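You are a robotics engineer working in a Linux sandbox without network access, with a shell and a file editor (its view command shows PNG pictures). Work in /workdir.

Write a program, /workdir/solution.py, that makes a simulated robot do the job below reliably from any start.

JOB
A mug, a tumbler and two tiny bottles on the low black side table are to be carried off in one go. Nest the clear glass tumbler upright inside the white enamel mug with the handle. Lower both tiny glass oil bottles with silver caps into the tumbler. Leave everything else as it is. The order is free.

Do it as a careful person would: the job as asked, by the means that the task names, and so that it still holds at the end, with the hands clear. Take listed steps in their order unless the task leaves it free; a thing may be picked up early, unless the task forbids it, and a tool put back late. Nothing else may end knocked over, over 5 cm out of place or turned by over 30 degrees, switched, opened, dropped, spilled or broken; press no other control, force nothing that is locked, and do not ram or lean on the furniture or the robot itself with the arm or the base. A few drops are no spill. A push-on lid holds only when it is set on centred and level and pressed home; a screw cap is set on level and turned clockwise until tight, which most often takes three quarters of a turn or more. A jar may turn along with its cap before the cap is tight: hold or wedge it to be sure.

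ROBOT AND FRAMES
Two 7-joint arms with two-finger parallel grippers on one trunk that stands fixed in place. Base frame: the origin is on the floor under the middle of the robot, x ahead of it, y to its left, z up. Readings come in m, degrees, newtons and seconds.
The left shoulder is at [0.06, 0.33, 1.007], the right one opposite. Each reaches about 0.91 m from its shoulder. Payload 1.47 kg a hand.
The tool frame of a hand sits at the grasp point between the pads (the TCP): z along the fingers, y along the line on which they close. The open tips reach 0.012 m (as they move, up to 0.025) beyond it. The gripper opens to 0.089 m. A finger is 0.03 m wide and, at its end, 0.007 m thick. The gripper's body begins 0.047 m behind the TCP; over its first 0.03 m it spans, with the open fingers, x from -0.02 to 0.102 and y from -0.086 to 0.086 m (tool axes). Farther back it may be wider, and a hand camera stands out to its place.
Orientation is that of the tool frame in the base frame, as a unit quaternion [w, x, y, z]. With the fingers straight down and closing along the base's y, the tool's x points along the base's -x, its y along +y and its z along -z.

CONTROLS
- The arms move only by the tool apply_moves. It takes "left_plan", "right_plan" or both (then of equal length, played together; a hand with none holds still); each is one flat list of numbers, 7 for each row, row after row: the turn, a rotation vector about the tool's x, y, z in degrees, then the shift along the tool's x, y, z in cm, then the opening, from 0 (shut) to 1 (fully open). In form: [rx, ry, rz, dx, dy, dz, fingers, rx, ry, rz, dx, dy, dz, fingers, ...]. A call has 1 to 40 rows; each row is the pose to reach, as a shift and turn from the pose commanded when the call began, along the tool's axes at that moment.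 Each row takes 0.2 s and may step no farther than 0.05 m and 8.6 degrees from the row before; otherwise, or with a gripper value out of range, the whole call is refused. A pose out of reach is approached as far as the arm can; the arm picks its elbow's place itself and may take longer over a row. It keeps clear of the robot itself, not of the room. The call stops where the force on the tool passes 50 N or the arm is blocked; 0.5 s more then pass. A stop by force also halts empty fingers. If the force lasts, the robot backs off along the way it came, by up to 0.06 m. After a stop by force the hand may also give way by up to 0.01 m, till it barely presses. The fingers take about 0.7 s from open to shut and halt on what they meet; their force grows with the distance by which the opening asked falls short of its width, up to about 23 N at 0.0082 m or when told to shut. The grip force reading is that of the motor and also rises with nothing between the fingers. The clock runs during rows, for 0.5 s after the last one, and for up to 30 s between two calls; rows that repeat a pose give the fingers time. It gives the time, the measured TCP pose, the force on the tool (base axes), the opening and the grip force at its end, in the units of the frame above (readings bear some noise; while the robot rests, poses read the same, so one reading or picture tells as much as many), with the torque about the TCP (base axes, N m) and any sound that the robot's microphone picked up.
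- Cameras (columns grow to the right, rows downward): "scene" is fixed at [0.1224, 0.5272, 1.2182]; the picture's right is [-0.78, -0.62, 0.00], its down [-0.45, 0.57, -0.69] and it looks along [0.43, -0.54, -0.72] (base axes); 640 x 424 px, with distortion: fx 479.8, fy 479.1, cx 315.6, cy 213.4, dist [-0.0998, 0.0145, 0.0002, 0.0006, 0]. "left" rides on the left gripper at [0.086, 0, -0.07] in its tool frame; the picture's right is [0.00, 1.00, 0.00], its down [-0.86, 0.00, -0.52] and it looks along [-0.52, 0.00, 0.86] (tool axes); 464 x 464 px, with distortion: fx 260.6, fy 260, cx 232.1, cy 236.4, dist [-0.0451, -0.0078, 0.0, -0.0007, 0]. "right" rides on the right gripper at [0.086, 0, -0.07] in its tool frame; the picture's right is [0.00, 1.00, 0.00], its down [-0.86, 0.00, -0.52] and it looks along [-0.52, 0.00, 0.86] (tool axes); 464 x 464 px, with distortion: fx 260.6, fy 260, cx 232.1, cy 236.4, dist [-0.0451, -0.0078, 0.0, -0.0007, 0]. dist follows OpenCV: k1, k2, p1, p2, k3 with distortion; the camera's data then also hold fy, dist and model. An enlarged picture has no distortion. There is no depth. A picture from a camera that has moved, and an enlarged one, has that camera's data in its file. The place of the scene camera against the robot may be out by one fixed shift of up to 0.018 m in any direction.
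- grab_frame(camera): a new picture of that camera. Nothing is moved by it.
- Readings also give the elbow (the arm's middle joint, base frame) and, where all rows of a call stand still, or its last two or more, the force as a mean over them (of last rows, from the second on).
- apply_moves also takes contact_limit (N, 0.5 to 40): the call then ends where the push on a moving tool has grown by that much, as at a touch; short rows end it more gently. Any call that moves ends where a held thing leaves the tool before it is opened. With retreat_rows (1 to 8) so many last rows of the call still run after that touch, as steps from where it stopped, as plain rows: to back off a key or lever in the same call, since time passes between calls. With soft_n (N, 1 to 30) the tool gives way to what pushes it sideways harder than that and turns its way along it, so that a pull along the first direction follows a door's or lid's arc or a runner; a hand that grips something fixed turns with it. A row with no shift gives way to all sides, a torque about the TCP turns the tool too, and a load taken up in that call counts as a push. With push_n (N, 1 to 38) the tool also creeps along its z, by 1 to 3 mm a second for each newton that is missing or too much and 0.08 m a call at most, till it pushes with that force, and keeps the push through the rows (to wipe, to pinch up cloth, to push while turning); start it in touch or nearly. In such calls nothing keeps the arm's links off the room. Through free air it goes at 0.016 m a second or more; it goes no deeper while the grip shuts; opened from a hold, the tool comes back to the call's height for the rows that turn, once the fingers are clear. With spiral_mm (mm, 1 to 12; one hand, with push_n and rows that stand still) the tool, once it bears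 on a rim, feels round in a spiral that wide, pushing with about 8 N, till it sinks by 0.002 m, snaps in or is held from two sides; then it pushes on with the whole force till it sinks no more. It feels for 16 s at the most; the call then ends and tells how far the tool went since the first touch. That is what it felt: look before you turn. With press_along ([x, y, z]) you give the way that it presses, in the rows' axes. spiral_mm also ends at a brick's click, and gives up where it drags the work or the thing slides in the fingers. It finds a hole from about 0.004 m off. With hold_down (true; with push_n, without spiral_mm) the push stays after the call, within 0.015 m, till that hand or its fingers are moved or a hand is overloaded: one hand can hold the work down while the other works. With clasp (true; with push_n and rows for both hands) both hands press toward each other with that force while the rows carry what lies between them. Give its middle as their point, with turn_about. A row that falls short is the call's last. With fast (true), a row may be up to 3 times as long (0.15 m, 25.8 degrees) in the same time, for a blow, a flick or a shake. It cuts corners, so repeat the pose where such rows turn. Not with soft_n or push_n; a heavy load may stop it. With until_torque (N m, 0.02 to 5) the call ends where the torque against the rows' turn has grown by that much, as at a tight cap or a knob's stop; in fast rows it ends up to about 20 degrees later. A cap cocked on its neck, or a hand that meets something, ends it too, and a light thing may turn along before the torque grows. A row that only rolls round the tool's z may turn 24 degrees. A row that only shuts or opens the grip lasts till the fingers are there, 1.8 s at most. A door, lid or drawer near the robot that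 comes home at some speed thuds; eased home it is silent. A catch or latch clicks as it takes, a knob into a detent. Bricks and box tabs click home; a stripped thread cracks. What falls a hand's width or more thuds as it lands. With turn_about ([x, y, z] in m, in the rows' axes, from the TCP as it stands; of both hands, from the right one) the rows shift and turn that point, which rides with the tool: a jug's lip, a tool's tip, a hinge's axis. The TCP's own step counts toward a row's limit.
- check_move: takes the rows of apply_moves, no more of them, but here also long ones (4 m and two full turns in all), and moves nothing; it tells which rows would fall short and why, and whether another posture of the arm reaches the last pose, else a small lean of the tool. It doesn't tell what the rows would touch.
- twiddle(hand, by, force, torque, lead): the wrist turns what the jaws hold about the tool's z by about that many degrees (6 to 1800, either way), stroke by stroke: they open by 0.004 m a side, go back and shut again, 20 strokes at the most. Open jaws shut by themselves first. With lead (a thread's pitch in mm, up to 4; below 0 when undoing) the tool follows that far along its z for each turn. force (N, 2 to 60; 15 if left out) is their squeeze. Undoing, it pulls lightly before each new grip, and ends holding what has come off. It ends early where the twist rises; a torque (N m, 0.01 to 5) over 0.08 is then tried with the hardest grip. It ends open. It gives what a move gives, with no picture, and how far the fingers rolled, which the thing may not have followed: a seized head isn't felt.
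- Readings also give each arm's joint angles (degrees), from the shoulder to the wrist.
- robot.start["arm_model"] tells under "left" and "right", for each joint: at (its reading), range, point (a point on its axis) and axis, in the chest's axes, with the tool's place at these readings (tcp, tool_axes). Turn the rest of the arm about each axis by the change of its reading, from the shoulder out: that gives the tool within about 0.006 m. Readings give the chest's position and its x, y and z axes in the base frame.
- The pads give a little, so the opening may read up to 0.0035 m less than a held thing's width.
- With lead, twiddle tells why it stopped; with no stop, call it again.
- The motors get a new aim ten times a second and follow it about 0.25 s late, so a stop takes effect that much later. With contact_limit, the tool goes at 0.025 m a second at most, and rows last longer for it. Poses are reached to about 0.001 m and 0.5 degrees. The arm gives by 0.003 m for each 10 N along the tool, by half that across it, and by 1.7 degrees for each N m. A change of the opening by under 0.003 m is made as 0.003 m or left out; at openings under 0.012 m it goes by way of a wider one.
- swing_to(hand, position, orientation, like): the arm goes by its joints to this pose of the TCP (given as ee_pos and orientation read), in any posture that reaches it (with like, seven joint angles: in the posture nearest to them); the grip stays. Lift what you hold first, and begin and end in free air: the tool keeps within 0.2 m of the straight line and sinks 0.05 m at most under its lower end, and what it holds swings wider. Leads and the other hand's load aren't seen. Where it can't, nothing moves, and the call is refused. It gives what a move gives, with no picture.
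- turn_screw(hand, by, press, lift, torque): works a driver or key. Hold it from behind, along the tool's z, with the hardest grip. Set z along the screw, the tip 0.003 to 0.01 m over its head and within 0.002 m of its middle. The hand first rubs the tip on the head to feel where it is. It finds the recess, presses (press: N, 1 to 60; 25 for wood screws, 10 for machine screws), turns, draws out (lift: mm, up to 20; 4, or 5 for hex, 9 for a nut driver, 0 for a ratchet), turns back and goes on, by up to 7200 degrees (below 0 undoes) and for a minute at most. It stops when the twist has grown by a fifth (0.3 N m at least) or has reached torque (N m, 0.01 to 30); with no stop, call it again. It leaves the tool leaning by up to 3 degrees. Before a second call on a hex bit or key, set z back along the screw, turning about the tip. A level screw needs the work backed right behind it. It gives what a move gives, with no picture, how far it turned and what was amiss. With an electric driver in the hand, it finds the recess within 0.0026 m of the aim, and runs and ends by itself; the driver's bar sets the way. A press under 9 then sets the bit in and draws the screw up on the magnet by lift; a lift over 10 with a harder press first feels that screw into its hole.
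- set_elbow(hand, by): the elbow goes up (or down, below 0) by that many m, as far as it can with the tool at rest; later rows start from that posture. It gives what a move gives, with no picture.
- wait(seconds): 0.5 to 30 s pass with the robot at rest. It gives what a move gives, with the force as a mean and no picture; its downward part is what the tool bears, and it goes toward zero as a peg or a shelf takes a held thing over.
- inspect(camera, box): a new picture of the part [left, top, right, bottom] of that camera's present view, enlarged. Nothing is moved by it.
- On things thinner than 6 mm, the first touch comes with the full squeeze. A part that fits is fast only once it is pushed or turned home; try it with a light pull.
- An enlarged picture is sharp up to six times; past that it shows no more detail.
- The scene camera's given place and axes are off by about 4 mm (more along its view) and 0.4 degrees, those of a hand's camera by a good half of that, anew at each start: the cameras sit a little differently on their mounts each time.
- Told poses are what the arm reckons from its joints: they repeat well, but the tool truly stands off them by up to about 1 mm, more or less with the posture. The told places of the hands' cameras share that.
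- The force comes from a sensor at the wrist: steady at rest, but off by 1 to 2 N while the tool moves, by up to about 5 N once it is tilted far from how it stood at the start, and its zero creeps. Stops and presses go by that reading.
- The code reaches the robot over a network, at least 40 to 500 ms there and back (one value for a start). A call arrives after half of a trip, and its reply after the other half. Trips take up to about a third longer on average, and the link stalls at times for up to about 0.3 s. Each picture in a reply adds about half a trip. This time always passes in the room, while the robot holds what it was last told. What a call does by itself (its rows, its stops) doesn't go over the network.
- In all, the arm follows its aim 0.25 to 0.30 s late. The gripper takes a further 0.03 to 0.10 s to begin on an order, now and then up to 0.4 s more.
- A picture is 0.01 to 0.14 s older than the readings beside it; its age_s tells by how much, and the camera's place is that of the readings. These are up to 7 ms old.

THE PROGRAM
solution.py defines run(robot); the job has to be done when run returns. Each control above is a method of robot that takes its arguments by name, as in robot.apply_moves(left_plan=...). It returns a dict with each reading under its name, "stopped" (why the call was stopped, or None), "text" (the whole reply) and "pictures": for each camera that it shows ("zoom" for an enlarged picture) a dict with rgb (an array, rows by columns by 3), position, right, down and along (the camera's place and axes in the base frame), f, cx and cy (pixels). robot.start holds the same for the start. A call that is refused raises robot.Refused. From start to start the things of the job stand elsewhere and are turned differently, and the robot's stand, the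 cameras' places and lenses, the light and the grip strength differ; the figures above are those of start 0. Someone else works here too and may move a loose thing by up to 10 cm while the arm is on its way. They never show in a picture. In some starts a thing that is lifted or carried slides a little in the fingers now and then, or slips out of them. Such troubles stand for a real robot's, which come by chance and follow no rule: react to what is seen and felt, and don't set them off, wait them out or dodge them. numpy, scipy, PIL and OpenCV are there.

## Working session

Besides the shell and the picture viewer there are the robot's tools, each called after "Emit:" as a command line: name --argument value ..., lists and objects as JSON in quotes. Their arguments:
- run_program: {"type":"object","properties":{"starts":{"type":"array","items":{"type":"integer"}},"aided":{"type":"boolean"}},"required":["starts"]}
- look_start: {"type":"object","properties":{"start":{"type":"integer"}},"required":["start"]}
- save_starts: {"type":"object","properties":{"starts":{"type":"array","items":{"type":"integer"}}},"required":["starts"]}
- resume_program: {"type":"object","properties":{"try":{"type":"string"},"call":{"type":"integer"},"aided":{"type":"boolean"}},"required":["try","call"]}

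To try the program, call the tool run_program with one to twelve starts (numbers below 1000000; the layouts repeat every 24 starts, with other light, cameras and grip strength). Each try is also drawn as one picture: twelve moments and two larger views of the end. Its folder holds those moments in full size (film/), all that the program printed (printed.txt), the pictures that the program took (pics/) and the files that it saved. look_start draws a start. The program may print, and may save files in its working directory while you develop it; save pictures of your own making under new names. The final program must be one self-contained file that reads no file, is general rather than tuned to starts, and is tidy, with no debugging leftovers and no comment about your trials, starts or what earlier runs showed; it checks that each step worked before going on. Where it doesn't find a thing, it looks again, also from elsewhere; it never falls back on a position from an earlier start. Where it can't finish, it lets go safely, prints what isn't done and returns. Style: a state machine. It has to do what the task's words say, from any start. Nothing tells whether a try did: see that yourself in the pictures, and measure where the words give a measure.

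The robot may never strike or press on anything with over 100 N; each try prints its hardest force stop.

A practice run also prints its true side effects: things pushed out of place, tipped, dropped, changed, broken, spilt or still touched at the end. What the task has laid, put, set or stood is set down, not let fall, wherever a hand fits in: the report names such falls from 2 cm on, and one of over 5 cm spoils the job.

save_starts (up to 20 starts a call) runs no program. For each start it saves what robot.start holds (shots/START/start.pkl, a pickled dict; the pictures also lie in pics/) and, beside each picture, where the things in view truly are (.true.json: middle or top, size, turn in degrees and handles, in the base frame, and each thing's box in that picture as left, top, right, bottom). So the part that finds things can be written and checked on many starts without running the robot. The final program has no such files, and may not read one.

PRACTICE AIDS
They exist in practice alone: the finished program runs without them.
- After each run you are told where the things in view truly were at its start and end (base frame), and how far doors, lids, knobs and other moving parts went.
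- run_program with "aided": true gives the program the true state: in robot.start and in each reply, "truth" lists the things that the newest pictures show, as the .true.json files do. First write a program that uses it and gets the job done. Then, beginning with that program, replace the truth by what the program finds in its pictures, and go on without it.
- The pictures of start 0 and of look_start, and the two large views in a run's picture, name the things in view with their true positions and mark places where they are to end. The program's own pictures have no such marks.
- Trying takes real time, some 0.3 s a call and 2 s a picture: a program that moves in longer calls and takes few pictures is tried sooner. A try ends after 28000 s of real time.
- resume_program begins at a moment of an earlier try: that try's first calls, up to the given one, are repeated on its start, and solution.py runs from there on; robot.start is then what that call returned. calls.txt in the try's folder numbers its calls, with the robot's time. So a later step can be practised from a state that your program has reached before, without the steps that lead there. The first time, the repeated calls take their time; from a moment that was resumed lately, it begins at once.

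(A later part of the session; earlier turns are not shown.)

```bash
cd /workdir; cat src/k_job.py
```

```text
# ---------------------------------------------------------------- the job

ROOMY = 0.007           # a margin beyond which no better plan is looked for
SQUEEZE = 0.009         # asked under a thing's width for the full grip
NESTED_FOOT = 0.021     # the nested tumbler's foot over the table
GLASS_FLOOR = 0.011     # the tumbler's inner floor over its foot
DEEPEST_TIPS = 0.047    # how far the nearly shut fingers fit into the tumbler
OFF_MIDDLE = 0.017      # where a bottle stands in the tumbler


@dataclass
class Transfer:
    """What is to be picked up, how it may be gripped and where it may go."""
    thing: Thing
    grasps: list            # tool poses
    width: float            # of the part that is gripped
    opening: float          # of the fingers while they close in and draw back
    carry_height: float     # of the thing's foot
    aims: object            # tool axes -> [(place for the thing's foot, merit of that place)]
    into: tuple = ()        # the things that it goes into
    likings: object = 0.0   # added to the merits of the grasps
    choice: tuple = None    # once planned: the hand, the grasp and the posture to begin from
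    margin: float = 0.0     # the least room that this choice leaves


@dataclass
class Load:
    """What a hand holds: where it was taken, its foot in the tool's frame and the opening on it."""
    transfer: Transfer
    grasp: Pose
    offset: np.ndarray
    opening: float


class Job:
    """The state machine. Each state is a method that returns the next state, or None at the end."""

    def __init__(self, robot):
        readings = dict(robot.start)
        self.hands = [Hand(name, robot, readings) for name in ("left", "right")]
        self.things = the_things()
        self.mug, self.tumbler, self.tall, self.short = self.things[:4]
        self.room = Room(None, self.things)
        self.planner = Planner(self.room)
        self.sight = Sight(robot, self.hands, self.room)
        self.resting = set()
        self.troubles = 0

    def run(self):
        state = self.orient
        while state:
            try:
                state = state()
            except Moved as news:
                print(news)
                state = self.choose
            except Trouble as trouble:
                print(f"{state.__name__}: {trouble}")
                self.troubles += 1
                state = self.recover if self.troubles < 5 else None

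    # ------------------------------------------------------------ states

    def orient(self):
        self.sight.find_table()
        return self.survey

    def survey(self):
        views = []
        for hand in self.hands[::-1]:
            self.use(hand)
            for x, y, side in SURVEY[hand.name][::1 if hand.joints[6] < 0 else -1]:
                self.go_to_viewpoint(hand, self.room.on_table(x, y), side)
                views.append(hand.wide_view())
        self.sight.find_things(views)
        return self.choose

    def choose(self):
        if not self.nested():
            self.transfer = self.plan(self.nesting())
            return self.nest
        waiting = [bottle for bottle in (self.tall, self.short) if not self.inside(bottle)]
        for bottle in waiting:
            self.transfer = self.plan(self.lowering(bottle))
            if self.transfer.margin > ROOMY:
                return self.lower
            fetching = self.plan(self.fetching(bottle))
            if fetching.margin > self.transfer.margin:
                self.transfer = fetching
                return self.fetch
            if self.transfer.choice:
                return self.lower
        if waiting:
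            raise Trouble(f"no hand can get at the {waiting[0].name}")
        return self.check

    def nest(self):
        tumbler, mug = self.tumbler, self.mug
        hand = self.pick_up(self.transfer)
        self.carry(hand)
        seat = self.placing(hand, mug.foot + NESTED_FOOT * UP)
        hand.settle(seat.shifted((mug.mark[1] - NESTED_FOOT + 0.004) * UP))
        if not hand.feel(seat.shifted(0.006 * UP), 0.003, 8.0):
            hand.feel(seat.shifted(-0.008 * UP), 0.001, 6.0)
        print("seat error", hand.pose.p - seat.p, hand.force)
        self.let_go(hand, FULL_OPEN)
        self.sight.confirm(hand, tumbler)
        self.sight.confirm(hand, mug)
        return self.choose

    def fetch(self):
        hand = self.pick_up(self.transfer)
        self.carry(hand)
        self.sight.held(hand)
        self.set_down(hand, TABLE_TOP)
        self.let_go(hand, self.transfer.opening)
        self.sight.confirm(hand, self.transfer.thing)
        return self.choose

    def lower(self):
        transfer = self.transfer
        hand = self.pick_up(transfer)
        self.carry(hand)
        floor = self.placing(hand, transfer.aims(hand.pose.R)[0][0])
        deepest = self.tumbler.top[2] - DEEPEST_TIPS + tip_reach(hand.opening)
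        hand.settle(Pose(at_height(floor.p, hand.pose.p[2]), floor.R))
        lowest = Pose(at_height(floor.p, max(floor.p[2] - 0.005, deepest)), floor.R)
        if not hand.feel(lowest.shifted(0.009 * UP), 0.005, 3.0):
            hand.feel(lowest, 0.001, 2.5)
        print("bottle over floor", hand.pose.p - floor.p, hand.force)
        self.let_go(hand, transfer.width + 0.005)
        hand.asked = FULL_OPEN
        hand.move(hand.pose.backed(0.05))
        self.sight.confirm(hand, transfer.thing)
        return self.choose

    def check(self):
        return self.leave

    def leave(self):
        for hand in self.hands:
            self.rest(hand)
        return None

    def recover(self):
        for hand in self.hands:
            if hand.load:
                hand.load = None
                hand.move(hand.pose.shifted(LOOK_BACK * UP))
                hand.set_fingers(FULL_OPEN)
            self.rest(hand)
        return self.survey

    # ------------------------------------------------------------ what is where

    def nested(self):
        return (flat_distance(self.tumbler.foot, self.mug.foot) < 0.008
                and self.tumbler.foot[2] < TABLE_TOP + NESTED_FOOT + 0.008)

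    def inside(self, bottle):
        return flat_distance(bottle.foot, self.tumbler.foot) < 0.03

    def nesting(self):
        """The transfer of the tumbler, taken by its outside, into the mug."""
        slants = list(itertools.product(range(0, 360, 10), (0, -12, 12)))
        grasps = [Pose(self.tumbler.top - 0.023 * UP, tool_axes(*slant)).backed(tip_reach(0.079)) for slant in slants]
        return Transfer(self.tumbler, grasps, 0.080, FULL_OPEN, self.mug.top[2] + 0.014,
                        lambda R: [(self.mug.foot + NESTED_FOOT * UP, 0.0)], (self.mug,),
                        np.array([-0.003 * bool(tilt) for _, tilt in slants]))

    def fetching(self, bottle):
        """The transfer of a bottle, taken by its body with slanted fingers, to a free spot."""
        grip = bottle.foot + bottle.body_grip * UP
        grasps = [Pose(grip, tool_axes(yaw, tilt)).backed(tip_reach(0.024) - 0.008)
                  for yaw in range(0, 360, 5) for tilt in (35, 45, 55)]
        spots = self.free_spots(bottle)
        return Transfer(bottle, grasps, 0.024, 0.035, TABLE_TOP + 0.012, lambda R: spots)

    def lowering(self, bottle):
        """The transfer of a bottle by its cap to one side of the tumbler's floor, clear of the other bottle."""
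        other = self.tall if bottle is self.short else self.short
        side = 1 if bottle is self.short else -1

        def aims(R):
            foot = self.tumbler.foot + GLASS_FLOOR * UP + side * OFF_MIDDLE * heading(bearing(R[:, 0]))
            return [(foot, 4 * min(flat_distance(foot, other.foot), 0.04))]

        tcp = bottle.foot + (bottle.cap_grip + tip_reach(0.016)) * UP
        grasps = [Pose(tcp - side * 0.007 * heading(yaw), tool_axes(yaw)) for yaw in range(0, 360, 15)]
        return Transfer(bottle, grasps, 0.016, 0.034, self.tumbler.top[2] + 0.012, aims,
                        (self.mug, self.tumbler) + (other,) * bool(self.inside(other)))

    def free_spots(self, bottle):
        """Bare places on the table that the hand which reaches the tumbler can reach from above."""
        spots = np.array([self.room.on_table(x, y) for x in np.arange(0.05, 0.5, 0.025)
                          for y in np.arange(0.055, 0.2, 0.025)])
        space = self.sight.bare_around(spots)
        for thing in self.things:
            space = np.minimum(space, flat_distance(spots, thing.foot) - thing.cover[0][0] - 0.015)
        spots, space = spots[space > 0.025], space[space > 0.025]
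        hand = min(self.hands, key=lambda hand: flat_distance(hand.arm.shoulder, self.tumbler.foot))
        poses = [Pose(spot + 0.047 * UP, tool_axes(yaw)) for spot in spots for yaw in range(0, 360, 30)]
        merit = self.planner.approaches(hand, poses, hand_spheres(0.034), (bottle,))[0].reshape(len(spots), -1).max(1)
        liking = merit + 0.2 * np.minimum(space, 0.05) + 0.1 * np.minimum(self.room.from_edge(spots), 0.1)
        return [(spots[k], liking[k]) for k in np.flatnonzero(merit > ROOMY + 0.004)]

    # ------------------------------------------------------------ moving the empty hand

    def swing(self, hand, joints):
        other = self.hands[hand is self.hands[0]]
        shape = hand_spheres(hand.opening)
        if self.planner.gaps(hand, hand.joints[None], shape)[0] < SWING_GAP:
            ends, gap = self.planner.ways_out(hand, hand.joints[None], shape)
            if gap[0] > -np.inf:
                hand.move(hand.arm.pose(ends[0]))
        way = self.planner.swing_way(hand, joints, other)
        if way is None:
            raise Trouble(f"no clear way for the {hand.name} arm")
        self.resting.discard(hand)
        for goal in way:
            start = hand.joints
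            pieces = int(np.abs(goal - start)[:6].max() / np.radians(60)) + 1
            for k in range(1, pieces + 1):
                hand.swing(start + (goal - start) * k / pieces)

    def swing_to_best(self, hand, poses, wishes):
        p, R = np.array([pose.p for pose in poses]), np.array([pose.R for pose in poses])
        joints, gap = self.planner.postures(hand, p, R, hand_spheres(FULL_OPEN))
        merit = np.where(gap > SWING_GAP, np.minimum(gap, 2 * SWING_GAP) + wishes, -np.inf)
        if not np.isfinite(merit.max()):
            raise Trouble(f"the {hand.name} hand finds no free pose")
        self.swing(hand, joints[merit.argmax()])

    def rest(self, hand):
        if hand not in self.resting:
            wish = 0 if hand.name == "left" else -30
            yaws = wish + np.arange(-45, 46, 15)
            poses = [Pose(at_height(hand.arm.shoulder + 0.31 * heading(yaw), 0.95), tool_axes(yaw)) for yaw in yaws]
            self.swing_to_best(hand, poses, -1e-5 * np.abs(yaws - wish))
            self.resting.add(hand)

    def use(self, hand):
        """Get the other hand out of the way."""
        self.rest(self.hands[hand is self.hands[0]])

    def go_to_viewpoint(self, hand, target, side):
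        """Look down on a point, with the camera turned by about `side` from straight out."""
        poses, wishes = [], []
        for off, tilt, distance in itertools.product(range(-60, 61, 15), (10, 20, 30, 40, 50), (0.38, 0.44, 0.5)):
            R = tool_axes(bearing(target - hand.arm.shoulder) + side + off, tilt)
            poses.append(Pose(target - R @ (hand.camera.p + distance * hand.camera.R[:, 2]), R))
            wishes.append(-2e-4 * (abs(off) + abs(tilt - 25)) - 0.1 * distance)
        self.swing_to_best(hand, poses, np.array(wishes))

    # ------------------------------------------------------------ moving a thing

    def route(self, hand, transfer, start, joints, offset):
        """The level way from the lifted pose to over the best aim, and the least margin on it."""
        thing = transfer.thing
        finals, wishes = [], []
        for spin in range(-SPINS, SPINS + 1, 15):
            R = turn(UP, spin) @ start.R
            for foot, wish in transfer.aims(R):
                finals.append(Pose(foot - R @ offset, R))
                wishes.append(wish)
        merits = wishes + self.planner.approaches(hand, finals, hand_spheres(transfer.opening),
                                                  (thing, *transfer.into), joints[2])[0]
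        possible = np.flatnonzero(merits > -np.inf)
        if not len(possible):
            return None, -np.inf
        goals = [Pose(at_height(finals[k].p, start.p[2]), finals[k].R) for k in possible]
        shape = np.vstack([hand_spheres(transfer.width), thing.spheres(Pose(thing.foot - start.R @ offset, start.R))])
        return self.planner.level_way(hand, start, joints, goals, merits[possible], shape, (thing,))

    def plan(self, transfer):
        """Settle on the hand and the grasp that leave the most room over the whole transfer."""
        thing, options = transfer.thing, []
        for hand, swivel in itertools.product(self.hands, (0.0, 0.45, -0.45)):
            merit, joints = self.planner.approaches(hand, transfer.grasps, hand_spheres(transfer.opening),
                                                    (thing,), swivel)
            liking = transfer.likings - 0.0005 * np.abs(joints - hand.joints).max(1) - 0.004 * abs(swivel)
            options += [(merit[k] + liking[k], merit[k], hand, transfer.grasps[k], joints[k])
                        for k in np.argsort(-merit - liking)[:3] if merit[k] > -np.inf]
        for _, merit, hand, grasp, joints in sorted(options, key=lambda option: -option[0]):
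            if merit > transfer.margin + 0.002:
                lifted = grasp.shifted((transfer.carry_height - thing.foot[2]) * UP)
                there, reached = hand.arm.solve(lifted.p[None], lifted.R[None], joints[None], held=2)
                if reached[0]:
                    margin = min(merit, self.route(hand, transfer, lifted, there[0], grasp.to_local(thing.foot))[1])
                    if margin > transfer.margin:
                        transfer.margin, transfer.choice = margin, (hand, grasp, joints)
            if transfer.margin > ROOMY:
                break
        if transfer.choice:
            hand, grasp, joints = transfer.choice
            print("grasp", thing.name, hand.name, round(transfer.margin, 4), round(bearing(grasp.R[:, 0]) + 45), round(np.degrees(np.arccos(-grasp.R[2, 2]))), np.degrees(joints).round())
        return transfer

    def pick_up(self, transfer):
        thing = transfer.thing
        if transfer.choice is None:
            raise Trouble(f"no hand can take the {thing.name} to where it belongs")
        hand, grasp, joints = transfer.choice
        self.use(hand)
        self.swing(hand, joints)
        hand.asked = transfer.opening
        hand.move(grasp.backed(LOOK_BACK))
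        planned = thing.foot
        self.sight.confirm(hand, thing)
        grasp = grasp.shifted(thing.foot - planned)
        hand.settle(grasp.backed(LOOK_BACK - 0.01))
        if hand.feel(grasp, 0.005, 4.0):
            raise Trouble(f"the fingers met something on their way to the {thing.name}")
        hand.settle(grasp)
        hand.set_fingers(transfer.width - SQUEEZE)
        print("grip", hand.opening, hand.readings[hand.name + "_grip_force"], hand.force, hand.pose.p - grasp.p)
        hand.load = Load(transfer, grasp, hand.pose.to_local(thing.foot), hand.opening)
        if not -0.0045 < hand.opening - transfer.width < 0.002:
            raise Trouble(f"the fingers did not close on the {thing.name} as they should")
        hand.move(grasp.shifted((transfer.carry_height - thing.foot[2]) * UP), 0.012)
        self.require_load(hand)
        return hand

    def require_load(self, hand):
        if abs(hand.opening - hand.load.opening) > 0.004:
            raise Trouble(f"the {hand.load.transfer.thing.name} slipped out of the fingers")

    def carry(self, hand):
        load = hand.load
        way, margin = self.route(hand, load.transfer, hand.pose, hand.joints, load.offset)
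        print("carry", round(margin, 4), way and self.room.table.to_local(way[-1].p).round(3), np.degrees(hand.joints).round())
        if not way:
            raise Trouble(f"no way to carry the {load.transfer.thing.name}")
        stopped = hand.follow(way)
        self.require_load(hand)
        if stopped:
            raise Trouble(f"the {hand.name} hand was stopped: {stopped}")
        hand.move(way[-1])
        if load.transfer.into:
            self.sight.confirm(hand, load.transfer.into[-1 if load.transfer.thing is self.tumbler else 1])

    @staticmethod
    def placing(hand, foot):
        """The tool's pose that brings the load's foot to this place."""
        R = hand.pose.R
        R = turn(UP, bearing((R @ hand.load.grasp.R.T)[:, 0])) @ hand.load.grasp.R
        return Pose(foot - R @ hand.load.offset, R)

    def set_down(self, hand, height):
        down = self.placing(hand, at_height(hand.pose.to_base(hand.load.offset), height))
        if not (hand.feel(down.shifted(0.004 * UP), 0.003, 3.0) or hand.feel(down.shifted(-0.006 * UP), 0.001, 2.5)):
            raise Trouble(f"the {hand.load.transfer.thing.name} found nothing to stand on")
        print("set down", hand.pose.p - down.p, hand.force)

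    def let_go(self, hand, opening):
        thing = hand.load.transfer.thing
        thing.foot = hand.pose.to_base(hand.load.offset)
        hand.load = None
        hand.set_fingers(opening)
        hand.move(hand.pose.backed(LOOK_BACK), 0.01)


def run(robot):
    Job(robot).run()
```

```bash
cd /workdir; cat src/f_table.py; cat dev/fake.py dev/lib.py dev/sub.py dev/build.py dev/d2.py dev/t6.py
```

```text
# ---------------------------------------------------------------- finding the table

def table_outline():
    """Points on the table's three free edges with their outward normals, in the table's frame."""
    width, depth = TABLE_SIZE
    along, across = np.linspace(0.01, 0.99, 28), np.linspace(0.01, 0.5, 14)
    points = ([(width * k, 0) for k in along] + [(0, depth * k) for k in along]
              + [(width * k, depth) for k in across])
    normals = [(0, -1)] * len(along) + [(-1, 0)] * len(along) + [(0, 1)] * len(across)
    return np.array(points, float), np.array(normals, float)


def edge_evidence(patch, views, blur):
    """Per view: how strongly each cell is a step from dark to light, along x and y, and how dark it is."""
    maps = []
    for view in views:
        light, seen = view.sample(patch.at(TABLE_TOP), cv2.GaussianBlur(view.light, (0, 0), 1.0))
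        if seen.sum() < 100:
            continue
        seen = ndimage.binary_erosion(seen, iterations=2)
        dark = np.clip(1 - (light - np.percentile(light[seen], 20) - 0.25) / 0.3, -1, 1)
        gx, gy = gradient(np.minimum(light, np.percentile(light[seen], 20) + 1.1), blur)
        weight = (1.0 if view.tool is not None else 0.4) * seen / (np.hypot(gx, gy) + 0.12 / blur)
        maps.append((gx * weight, gy * weight, dark * seen))
    return [np.sum(layer, 0).astype(np.float32) for layer in zip(*maps)]


def find_table(views):
    """The frame of the table (origin under its front left corner, x along its front) and a score."""
    points, normals = table_outline()
    inside = np.array([(u, v) for u in np.linspace(0.03, 0.52, 8) for v in np.linspace(0.03, 0.22, 4)])
    base = Pose(np.zeros(3), np.eye(3))

    def scores(patch, maps, places, yaw):
        R = turn(UP, yaw)[:2, :2]

        def read(layer, offsets):
            cells = ((places[:, None] + offsets @ R.T - patch.low) / patch.cell).astype(np.float32)
            return cv2.remap(layer, cells[..., 0], cells[..., 1], cv2.INTER_LINEAR)

        outward = normals @ R.T
        edges = read(maps[0], points) * outward[:, 0] + read(maps[1], points) * outward[:, 1]
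        return edges.mean(1) + 0.15 * read(maps[2], inside).mean(1)

    def best(patch, maps, xs, ys, yaws):
        places = np.stack(np.meshgrid(xs, ys), -1).reshape(-1, 2)
        table = np.array([scores(patch, maps, places, yaw) for yaw in yaws])
        i, j = np.unravel_index(table.argmax(), table.shape)
        return places[j], yaws[i], float(table[i, j])

    patch = Patch(base, (-0.1, -0.9), (1.3, 0.9), 0.008)
    place, yaw, _ = best(patch, edge_evidence(patch, views, 1.5), np.arange(0, 0.9, 0.015),
                         np.arange(-0.7, 0.8, 0.015), np.arange(-180, 30, 3.0))
    patch = Patch(base, (-0.1, -0.9), (1.3, 0.9), 0.002)
    maps = edge_evidence(patch, views, 2.0)
    for span, twist in ((0.024, 4.0), (0.005, 0.8)):
        steps = np.linspace(-1, 1, 17)
        place, yaw, score = best(patch, maps, place[0] + span * steps, place[1] + span * steps,
                                 yaw + twist * steps)
    return Pose(at_height(place, 0), turn(UP, yaw)), score


"""kinematic fake robot for dry runs of the planner"""
import sys,time
from lib import *
exec(open('/workdir/solution.py').read())
class Fake:
    class Refused(Exception): pass
    def __init__(s,n):
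        s.start=start(n);s.n=n;s.start['truth']=truth(n);s.st=dict(s.start)
        ch=Pose(np.array(s.st['chest position']),np.array(s.st['chest axes']).T)
        s.arm={h:Arm(s.st['arm_model'][h],ch) for h in('left','right')};s.log=[];s.t=0
    def put(s,h,q):
        P=s.arm[h].pose(q);s.st[h+'_ee_pos']=P.p.tolist();s.st[h+'_orientation']=np.roll(Rot.from_matrix(P.R).as_quat(),1).tolist();s.st[h+'_joint angles']=np.degrees(q).tolist();s.st['stopped']=None
    def swing_to(s,hand,position,orientation,like):
        s.put(hand,np.radians(like));s.log.append('s');return dict(s.st)
    def apply_moves(s,left_plan=None,right_plan=None,contact_limit=None):
        h='left' if left_plan else 'right';rows=np.reshape(left_plan or right_plan,(-1,7))
        q=np.radians(s.st[h+'_joint angles']);P=s.arm[h].pose(q)
        assert len(rows)<=40
        pr=np.zeros(7)
        for r in rows:
            assert np.linalg.norm(r[3:6]-pr[3:6])<5 and (Rot.from_rotvec(r[:3],degrees=True).inv()*Rot.from_rotvec(pr[:3],degrees=True)).magnitude()*57.3<8.6
            pr=r
            q,ok=s.arm[h].solve(P.to_base(r[3:6]/100)[None],(P.R@Rot.from_rotvec(r[:3],degrees=True).as_matrix())[None],q[None]);q=q[0]
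            if not ok[0]: print('   SHORT',h)
        s.put(h,q);o=rows[-1,6]*FULL_OPEN
        s.st[h+'_opening']=o+0.008 if min(abs(o-w+SQUEEZE) for w in(0.08,0.024,0.016))<1e-4 else o
        if contact_limit==2.5: s.st['stopped']='touch'
        s.log.append('m');return dict(s.st)
    def grab_frame(s,camera): s.log.append('G');return dict(s.st)
    def inspect(s,camera,box): s.log.append('Z');return dict(s.st,pictures={'zoom':s.start['pictures'][camera]})
def confirm(self,hand,thing):
    if thing.name.endswith('bottle') and thing.foot[2]<0.455: thing.foot[2]=0.45
    if thing.name=='tumbler' and thing.foot[2]>0.455: thing.foot[2]=0.471
Sight.confirm=confirm
Job.recover=lambda self:None
if __name__=='__main__':
  for n in map(int,sys.argv[1:]):
    t=time.time();f=Fake(n);print('=== start',n);j=Job(f);j.run()
    print(''.join(f.log),round(time.time()-t,1))
import json,pickle,numpy as np,cv2
from scipy.spatial.transform import Rotation as Rot
S=np.sqrt(.5)
U=np.array([S,-S,0]);V=np.array([S,S,0]);Z=np.array([0,0,1.])
RR=np.stack([U,V,Z],1)
def start(s): return pickle.load(open(f'/workdir/shots/{s}/start.pkl','rb'))
def truth(s):
    th={}
    for c in ['scene','left','right']:
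        for t in json.load(open(f'/workdir/shots/{s}/pics/000_{c}.true.json'))['things']:
            th[(t['name'],tuple(t['centre']))]=t
    return list(th.values())
def origin(s):
    m=[t for t in truth(s) if t['name']=='enamel mug'][0]['centre']
    g=0.05*S
    o0=np.array([0.4674,0.2822,0])
    d=np.round((np.array(m)[:2]-[0.456,0.2935])/g)*g
    return o0+[d[0],d[1],0]
def r2b(s,p): return origin(s)+np.asarray(p,float)@RR.T
def b2r(s,p): return (np.asarray(p,float)-origin(s))@RR
def proj(c,P):
    P=np.asarray(P,float)-c['position']
    x=P@np.array(c['right']);y=P@np.array(c['down']);z=P@np.array(c['along'])
    x=x/z;y=y/z
    if 'dist' in c and c['dist'] is not None:
        k1,k2,p1,p2,k3=c['dist'];r=np.minimum(x*x+y*y,2.5)
        g=1+k1*r+k2*r*r+k3*r**3
        x,y=x*g+2*p1*x*y+p2*(r+2*x*x),y*g+p1*(r+2*y*y)+2*p2*x*y
    return np.stack([c['f']*x+c['cx'],c.get('fy',c['f'])*y+c['cy']],-1)
def ray(c,px):
    K=np.array([[c['f'],0,c['cx']],[0,c.get('fy',c['f']),c['cy']],[0,0,1]])
    p=cv2.undistortPointsIter(np.array(px,float).reshape(-1,1,2),K,np.array(c.get('dist',[0]*5),float),None,None,(3,30,1e-9))[:,0]
    d=p[:,:1]*np.array(c['right'])+p[:,1:]*np.array(c['down'])+np.array(c['along'])
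    d/=np.linalg.norm(d,axis=1,keepdims=True)
    return d[0] if np.ndim(px)==1 else d
def onz(c,px,z):
    d=ray(c,px);return c['position']+d*((z-c['position'][2])/d[...,2])[...,None]
def tri(os_,ds):
    A=0;b=0
    for o,d in zip(os_,ds):
        M=np.eye(3)-np.outer(d,d);A=A+M;b=b+M@o
    p=np.linalg.solve(A,b)
    return p,[np.linalg.norm(np.cross(p-o,d)) for o,d in zip(os_,ds)]
def loadpic(p):
    c=json.load(open(p[:-4]+'.json'))
    for k in ['position','right','down','along']: c[k]=np.array(c[k])
    c['rgb']=cv2.imread(p)[...,::-1].copy();return c
def gam(im,g=0.6): return (255*(im/255.)**g).astype(np.uint8)
import glob
def load_src(g,upto='zz'):
    for f in sorted(glob.glob('/workdir/src/*.py')):
        if f.split('/')[-1][0]<=upto: exec(compile(open(f).read(),f,'exec'),g)
def sub(p,*pairs):
    p=p if p.startswith('/') else '/workdir/src/'+p;s=open(p).read()
    for a,b in zip(pairs[::2],pairs[1::2]):
        assert a in s,(p,a)
        s=s.replace(a,b)
    open(p,'w').write(s)
import glob,sys,os
files={os.path.basename(f):f for f in glob.glob('/workdir/src/*.py')}
for extra in sys.argv[1:]:
    files[os.path.basename(extra)]=extra
s=''.join(open(files[k]).read() for k in sorted(files))
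open('/workdir/solution.py','w').write(s)
print(len(s.splitlines()),'lines')
from fake import *
def why(j,hand,q,shape,ignore):
    global FURNITURE,TRUNK
    C,r=hand.arm.spheres(q[None],shape);C=C[0];out=[]
    for nm,boxes,P in(('F',FURNITURE,j.room.table.to_local(C)),('T',TRUNK,C)):
        for i,b in enumerate(boxes):
            d=outside(*[np.maximum(b[k]-P[:,k],P[:,k]-b[k+3]) for k in range(3)])-r;out.append((round(float(d.min()),3),nm+str(i),int(d.argmin())-13))
    for t in j.things:
        if t in ignore: continue
        for ra,h in t.cover:
            d=outside(flat_distance(C,t.foot)-ra,C[:,2]-t.foot[2]-h)-r;out.append((round(float(d.min()),3),t.name+str(h),int(d.argmin())-13))
    return sorted(out)[:3]
if __name__=='__main__':
    f=Fake(0);j=Job(f);j.orient();j.survey()
    L,Rh=j.hands
    for z in(0.555,0.645):
        q,ok=j.planner.postures(L,at_height(j.mug.foot,z)[None],tool_axes(-20)[None]);print(np.degrees(q).round(),why(j,L,q[0],hand_spheres(0.0889),j.things[:2]))
    b=j.tall
    for yaw in range(40,121,10):
      for tilt in(20,30,40,50,60):
        R=tool_axes(yaw-45,tilt);P=Pose(b.foot+b.body_grip*UP-(tip_reach(0.024)-0.008)*R[:,2],R);o=[]
        for back in(0,0.03,0.06,0.09,0.12,0.16):
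            q,ok=j.planner.postures(Rh,P.backed(back).p[None],R[None]);o.append(why(j,Rh,q[0],hand_spheres(0.038),(b,))[0])
        if o[0][0]>-0.003: print(yaw,tilt,ok[0],*o)
    print(hand_spheres(0.038).round(3)[[0,3,12,14,15,16,17,18,38,39,40,41,42,43,44,45,46]])
from lib import *
import time,os
load_src(globals(),'d')
def toolpose(d,h):
    q=d[h+'_orientation'];return Pose(np.array(d[h+'_ee_pos']),Rot.from_quat(q[1:]+q[:1]).as_matrix())
for s in sorted(map(int,os.listdir('../shots'))):
    d=start(s);t=time.time()
    views=[View(d['pictures'][h],None,toolpose(d,h)) for h in HANDS]+[View(d['pictures']['scene'])]
    T,sc=find_table(views)
    print(s,b2r(s,T.p).round(4),b2r(s,T.to_base([0.55,0.13,0])).round(4),round(bearing(T.R[:,0]),2),round(sc,2),round(time.time()-t,1))
    if s==0: cv2.imwrite('t.png',np.hstack([v.rgb[...,::-1]*(0.5+0.5*v.visible[...,None])+60*(1-v.visible[...,None])*[0,0,1] for v in views[:2]]))
```

View /workdir/start0/pics/000_scene.png

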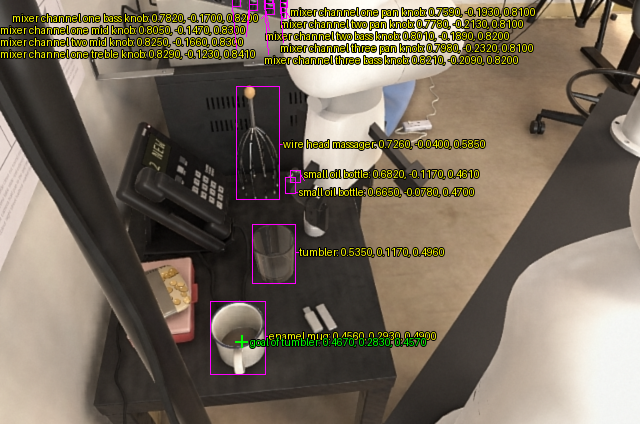

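```bash
cd /workdir; ls runs/008_start0 runs/008_start0/pics; cat runs/008_start0/calls.txt | cut -c1-200; cat runs/008_start0/printed.txt; python3 -c "
import json
print(json.dumps(json.load(open('shots/0/pics/000_scene.true.json')))[:3000])"
```

```text
runs/008_start0:
calls.txt
film
film.png
pics
printed.txt
solution.py

runs/008_start0/pics:
000_left.json
000_left.png
000_right.json
000_right.png
000_scene.json
000_scene.png
004_right.json
004_right.png
006_right.json
006_right.png
010_right.json
010_right.png
017_left.json
017_left.png
020_left.json
020_left.png
022_left.json
022_left.png
026_zoom.json
026_zoom.png
1 3.9 s swing_to
2 10.2 s swing_to
3 10.5 s grab_frame
4 14.2 s swing_to
5 14.5 s grab_frame
6 17.0 s swing_to
7 19.2 s swing_to
8 19.5 s grab_frame
9 22.7 s swing_to
10 25.7 s swing_to
11 28.1 s swing_to
12 30.3 s swing_to
13 30.6 s grab_frame
14 34.3 s swing_to
15 34.6 s grab_frame
16 38.4 s swing_to
17 38.8 s grab_frame
18 42.0 s swing_to
19 43.7 s apply_moves
20 44.0 s inspect
21 45.4 s apply_moves
22 46.5 s apply_moves
23 47.6 s apply_moves
24 50.2 s apply_moves
25 51.3 s apply_moves
26 52.4 s apply_moves
27 53.4 s apply_moves
28 55.5 s apply_moves
29 57.2 s apply_moves
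grasp tumbler left 0.0198 125 0 [ 24.  43.   0. 114.  -0.  23. 104.]
confirm tumbler [0. 0. 0.] tilt 0
grip 0.0792 22.4 [-1.1  0.5  0.3] [ 0.00000000e+00  2.00000000e-04 -6.84389072e-05]
nest: the left hand was stopped: stopped in row 5 (left hand): the held thing left the tool; the commanded pose is now the measured one
{"time_s": 0.0, "things": [{"name": "tumbler", "centre": [0.535, 0.117, 0.496], "size": [0.08, 0.078, 0.092], "yaw": 36.0, "tilt": 0, "foot_top_z": [0.45, 0.542], "box": [252, 224, 295, 283]}, {"name": "enamel mug", "centre": [0.456, 0.293, 0.49], "size": [0.118, 0.086, 0.08], "yaw": 135.0, "tilt": 0, "foot_top_z": [0.45, 0.53], "handles": [[0.416, 0.334, 0.501]], "box": [210, 301, 265, 374]}, {"name": "small oil bottle", "centre": [0.682, -0.117, 0.461], "size": [0.024, 0.024, 0.022], "yaw": -135.0, "tilt": 0, "foot_top_z": [0.45, 0.472], "box": [290, 170, 300, 182]}, {"name": "small oil bottle", "centre": [0.665, -0.078, 0.47], "size": [0.024, 0.024, 0.04], "yaw": -135.0, "tilt": 0, "foot_top_z": [0.45, 0.49], "box": [285, 177, 295, 193]}, {"name": "mixer channel one fader", "centre": [0.711, -0.241, 0.786], "handles": [[0.711, -0.241, 0.787]], "moves": "slides", "axis": [0.67, 0.67, 0.3], "now": 0.045, "shut_open": [0.0, 0.06]}, {"name": "mixer channel one pan knob", "centre": [0.759, -0.193, 0.81], "handles": [[0.758, -0.193, 0.811]], "moves": "turns", "axis": [0.21, 0.21, -0.95], "pivot": [0.76, -0.191, 0.801], "now": -0.0, "shut_open": [-135.0, 135.0], "box": [281, 7, 286, 18]}, {"name": "mixer channel two fader", "centre": [0.731, -0.26, 0.786], "handles": [[0.731, -0.26, 0.787]], "moves": "slides", "axis": [0.67, 0.67, 0.3], "now": 0.045, "shut_open": [0.0, 0.06]}, {"name": "mixer channel one bass knob", "centre": [0.782, -0.17, 0.82], "handles":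 [[0.782, -0.17, 0.821]], "moves": "turns", "axis": [0.21, 0.21, -0.95], "pivot": [0.784, -0.168, 0.812], "now": -0.0, "shut_open": [-135.0, 135.0], "box": [265, 3, 274, 14]}, {"name": "mixer channel two pan knob", "centre": [0.778, -0.213, 0.81], "handles": [[0.778, -0.213, 0.811]], "moves": "turns", "axis": [0.21, 0.21, -0.95], "pivot": [0.78, -0.211, 0.801], "now": -0.0, "shut_open": [-135.0, 135.0], "box": [280, 2, 286, 12]}, {"name": "mixer channel one mid knob", "centre": [0.805, -0.147, 0.83], "handles": [[0.805, -0.147, 0.832]], "moves": "turns", "axis": [0.21, 0.21, -0.95], "pivot": [0.807, -0.145, 0.822], "now": -0.0, "shut_open": [-135.0, 135.0], "box": [249, -1, 257, 10]}, {"name": "mixer channel two bass knob", "centre": [0.801, -0.189, 0.82], "handles": [[0.801, -0.19, 0.821]], "moves": "turns", "axis": [0.21, 0.21, -0.95], "pivot": [0.803, -0.187, 0.812], "now": -0.0, "shut_open": [-135.0, 135.0], "box": [265, -2, 273, 8]}, {"name": "mixer channel three pan knob", "centre": [0.798, -0.232, 0.81], "handles": [[0.797, -0.232, 0.811]], "moves": "turns", "axis": [0.21, 0.21, -0.95], "pivot": [0.799, -0.23, 0.801], "now": -0.0, "shut_open": [-135.0, 135.0], "box": [280, -2, 287, 7]}, {"name": "wire head massager", "centre": [0.726, -0.04, 0.585], "size": [0.094, 0.09, 0.27], "yaw": -135.0, "tilt": 0, "foot_top_z": [0.45, 0.72], "box": [236, 86, 279, 199]}, {"name": "mixer channel two mid knob", "centre": [0.825, -0.166, 0.83], "handles": [[0.824, -0.166, 0.832]], "moves": "turns", "axis"
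```

```bash
cd /workdir/dev; cat sheet.py; python3 sheet.py 3 600 ../runs/008_start0/pics/{004_right,006_right,010_right,017_left,020_left,022_left}.png
```

```text
import cv2,numpy as np,sys
def sheet(files,out,n=3,size=620,g=0.7):
    ims=[]
    for f in files:
        im=cv2.imread(f) if isinstance(f,str) else f
        if isinstance(f,str): im=(255*(im/255.)**g).astype(np.uint8)
        s=size/max(im.shape[:2]);im=cv2.resize(im,None,fx=s,fy=s,interpolation=cv2.INTER_CUBIC if s>1 else cv2.INTER_AREA)
        im=cv2.copyMakeBorder(im,0,size-im.shape[0],0,size-im.shape[1],0)
        if isinstance(f,str): cv2.putText(im,f.split('/')[-1],(5,18),0,0.55,(0,255,255),1)
        ims.append(im)
    while len(ims)%n: ims.append(ims[0]*0)
    cv2.imwrite(out,np.vstack([np.hstack(ims[i:i+n]) for i in range(0,len(ims),n)]),[1,92])
if __name__=='__main__':
    sheet(sys.argv[3:],'/workdir/dev/sheet.jpg',int(sys.argv[1]),int(sys.argv[2]))
```

View /workdir/dev/sheet.jpg

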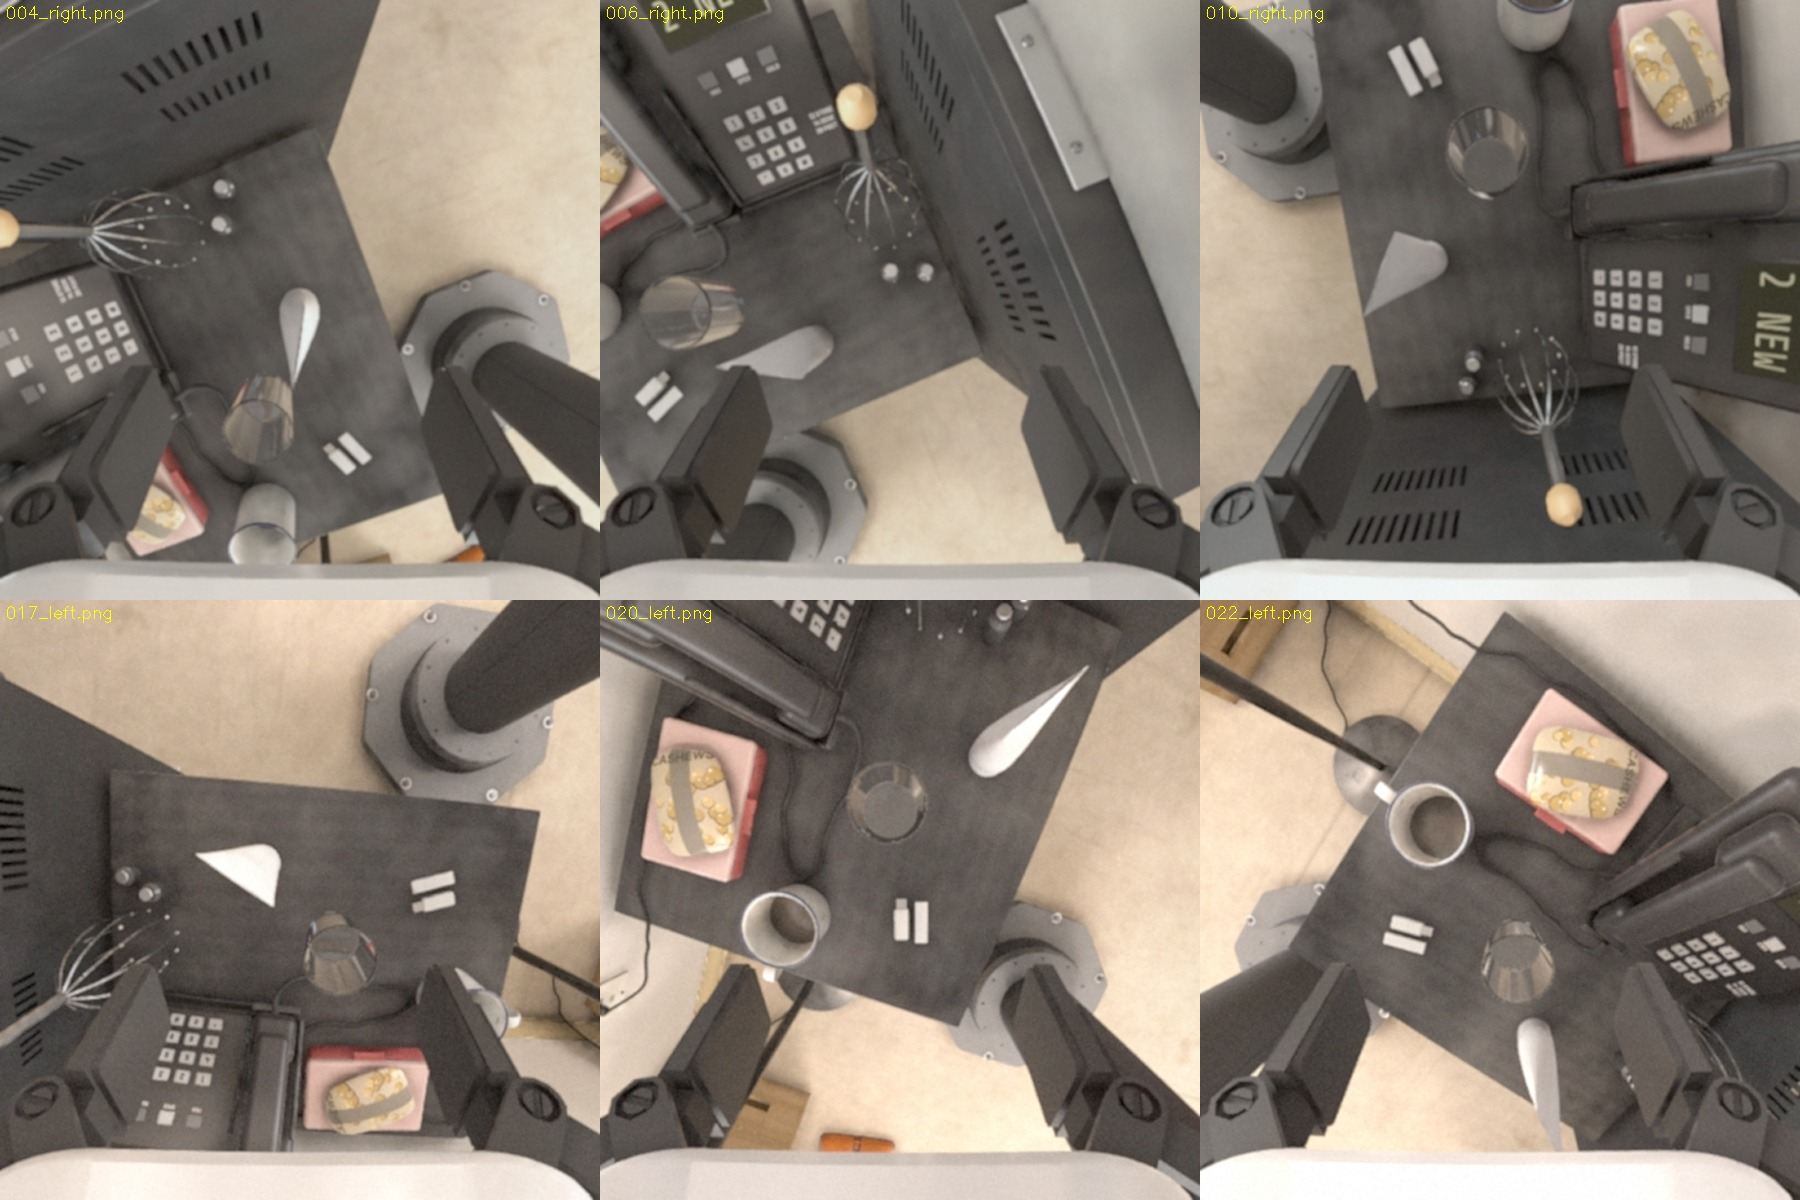

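```bash
cd /workdir/dev; python3 build.py stub/j_sight.py
```

```text
1154 lines
```

Emit:
run_program --starts '[1]' --aided true

```text
start 1: the program ran to its end; ended at 340 s after 207 calls; force stops 0; side effects: vial was dropped, not set down; picture: runs/009_start1/film.png
truly, at the start (base frame, m): tumbler middle [0.397, 0.197, 0.496], turned 56.0 degrees; enamel mug middle [0.421, 0.47, 0.49], turned 135.0 degrees; small oil bottle middle [0.647, 0.06, 0.461], turned -135.0 degrees; small oil bottle middle [0.629, 0.099, 0.47], turned -135.0 degrees; mixer channel one fader middle [0.676, -0.064, 0.786], slid to 0.045 (shut 0.0, open 0.06); mixer channel one mute key middle [0.705, -0.035, 0.793], slid to -0.0 (shut 0.0, open 0.002); mixer channel one pan knob middle [0.723, -0.016, 0.81], turned to -0.0 degrees (shut -135.0, open 135.0); mixer channel two fader middle [0.695, -0.083, 0.786], slid to 0.045 (shut 0.0, open 0.06); mixer channel two mute key middle [0.724, -0.054, 0.793], slid to -0.0 (shut 0.0, open 0.002); mixer channel two pan knob middle [0.743, -0.036, 0.81], turned to -0.0 degrees (shut -135.0, open 135.0); mixer channel three mute key middle [0.744, -0.074, 0.793], slid to -0.0 (shut 0.0, open 0.002); mixer channel three fader middle [0.684, -0.133, 0.773], slid to -0.0 (shut 0.0, open 0.06); mixer channel three pan knob middle [0.762, -0.055, 0.81], turned to -0.0 degrees (shut -135.0, open 135.0); mixer channel four mute key middle [0.763, -0.093, 0.793], slid to -0.0 (shut 0.0, open 0.002); mixer channel four fader middle [0.704, -0.152, 0.773], slid to -0.0 (shut 0.0, open 0.06); mixer channel five mute key middle [0.782, -0.113, 0.793], slid to -0.0 (shut 0.0, open 0.002)
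truly, at the end (base frame, m): tumbler middle [0.433, 0.459, 0.518], turned 56.0 degrees; enamel mug middle [0.423, 0.47, 0.49], turned 133.0 degrees; small oil bottle middle [0.647, 0.06, 0.461], turned -135.0 degrees; small oil bottle middle [0.523, 0.071, 0.462], turned -120.0 degrees; oil bottle cap middle [0.501, 0.084, 0.462], turned -120.0 degrees; hand cream tube middle [0.507, 0.158, 0.553], turned -75.0 degrees; hand cream cap middle [0.507, 0.158, 0.462], turned -75.0 degrees; oil bottle cap middle [0.647, 0.06, 0.475], turned -135.0 degrees; wire head massager middle [0.691, 0.137, 0.585], turned -135.0 degrees; desk phone hash key middle [0.709, 0.237, 0.506], slid to -0.0 (shut 0.0, open 0.002); desk phone zero key middle [0.692, 0.255, 0.506], slid to -0.0 (shut 0.0, open 0.002); desk phone star key middle [0.676, 0.272, 0.506], slid to -0.0 (shut 0.0, open 0.002); desk phone nine key middle [0.719, 0.247, 0.522], slid to -0.0 (shut 0.0, open 0.002); desk phone eight key middle [0.703, 0.264, 0.522], slid to -0.0 (shut 0.0, open 0.002); desk phone seven key middle [0.686, 0.282, 0.522], slid to -0.0 (shut 0.0, open 0.002); desk phone six key middle [0.729, 0.256, 0.537], slid to -0.0 (shut 0.0, open 0.002)
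truly, parts that move: mixer channel one fader slides from 0 (shut) to 60 (open) mm: 45 at the start, 45 to 45 on the way, 45 at the end; mixer channel one mute key slides from 0 (shut) to 2 (open) mm: -0 at the start, -0 to -0 on the way, -0 at the end; mixer channel one pan knob turns from -135 (shut) to 135 (open) degrees: -0 at the start, -0 to -0 on the way, -0 at the end; mixer channel two fader slides from 0 (shut) to 60 (open) mm: 45 at the start, 45 to 45 on the way, 45 at the end; mixer channel two mute key slides from 0 (shut) to 2 (open) mm: -0 at the start, -0 to -0 on the way, -0 at the end; mixer channel two pan knob turns from -135 (shut) to 135 (open) degrees: -0 at the start, -0 to -0 on the way, -0 at the end; mixer channel three mute key slides from 0 (shut) to 2 (open) mm: -0 at the start, -0 to -0 on the way, -0 at the end; mixer channel three fader slides from 0 (shut) to 60 (open) mm: -0 at the start, -0 to -0 on the way, -0 at the end
grasp tumbler left 0.012 -25 0 [ 22.  29.   0. 148.  -0.   4. -48.]
confirm tumbler [0. 0. 0.] tilt 0
grip 0.078 12.0 [0.1 0.3 0. ] [0.0004     0.0002     0.00053156]
carry 0.011 [0.085 0.258 0.627] [ 21.  35.   0. 146.   0.  -0. -49.]
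confirm mug [0. 0. 0.] tilt 0
seat error [5.25145330e-04 5.40089984e-05 5.99129383e-04] [-0.5 -0.1 -2.8]
confirm tumbler [0.3 0.4 0.4] tilt 0
confirm mug [ 1.6 -0.4  0. ] tilt 0
grasp tall bottle right 0.0056 80 45 [ 37.  69.   0. 111.   2. -45.   0.]
confirm tall bottle [0. 0. 0.] tilt 0
grip 0.0235 17.1 [ 0.1 -0.1 -0.3] [ 0.00089945 -0.00013835  0.00073708]
carry 0.0123 [0.449 0.044 0.503] [ 38.  96.  -0.  64.   4. -25.  -1.]
set down [ 0.00051927  0.0002651  -0.00015455] [ 0.2 -0.3  0.1]
confirm tall bottle [ 0.8 -0.3  0.1] tilt 0
grasp tall bottle left 0.012 -60 0 [ 30.  51.   0. 102.  -0.  27. -75.]
confirm tall bottle [0. 0. 0.] tilt 0
grip 0.0156 14.6 [ 0.1 -0.1  0.2] [ 2.11733316e-04  6.14807840e-05 -2.90908339e-04]
carry -inf None [ 29.  50.   1. 102.  -2.  28. -73.]
lower: no way to carry the tall bottle
grasp tall bottle left 0.0077 15 0 [ 37.  47.   0. 112.  -0.  21.   7.]
confirm tall bottle [0. 0. 0.] tilt 90
grip 0.0077 0.1 [ 0.  -0.2  0.3] [-6.21778265e-05  2.00000000e-04  9.09166053e-06]
lower: the fingers did not close on the tall bottle as they should
grasp tall bottle left 0.0077 15 0 [ 37.  47.   0. 112.  -0.  21.   7.]
confirm tall bottle [0. 0. 0.] tilt 90
grip 0.0067 0.1 [-0.3  0.   0.4] [ 0.00023782 -0.0002     -0.00079091]
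lower: the fingers did not close on the tall bottle as they should
grasp tall bottle left 0.0077 15 0 [ 37.  47.   0. 112.  -0.  21.   7.]
confirm tall bottle [0. 0. 0.] tilt 90
grip 0.0072 0.0 [0.  0.1 0.1] [ 2.37822174e-04 -1.00000000e-04  3.09091661e-04]
lower: the fingers did not close on the tall bottle as they should
grasp tall bottle left 0.0077 15 0 [ 37.  47.   0. 112.  -0.  21.   7.]
confirm tall bottle [0. 0. 0.] tilt 90
grip 0.0077 0.1 [0.  0.  0.5] [0.00073782 0.0003     0.00080909]
lower: the fingers did not close on the tall bottle as they should
```

View /workdir/runs/009_start1/film.png

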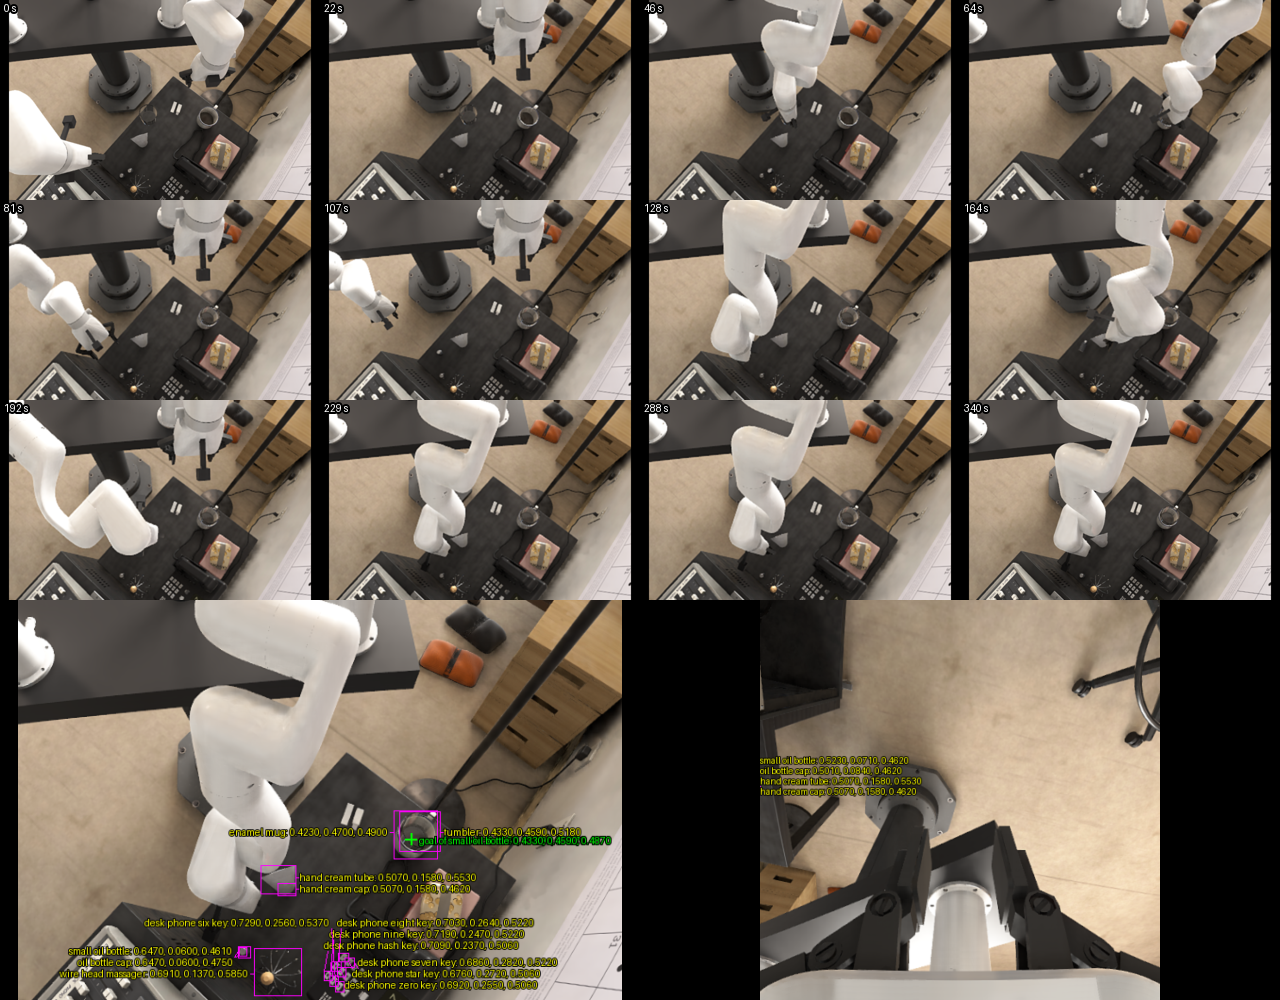

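```bash
cd /workdir/dev; ls ../runs/009_start1/pics | grep zoom.png; python3 sheet.py 4 450 $(ls ../runs/009_start1/pics/*zoom.png | head -12)
```

```text
027_zoom.png
042_zoom.png
050_zoom.png
051_zoom.png
060_zoom.png
074_zoom.png
080_zoom.png
089_zoom.png
128_zoom.png
164_zoom.png
201_zoom.png
235_zoom.png
```

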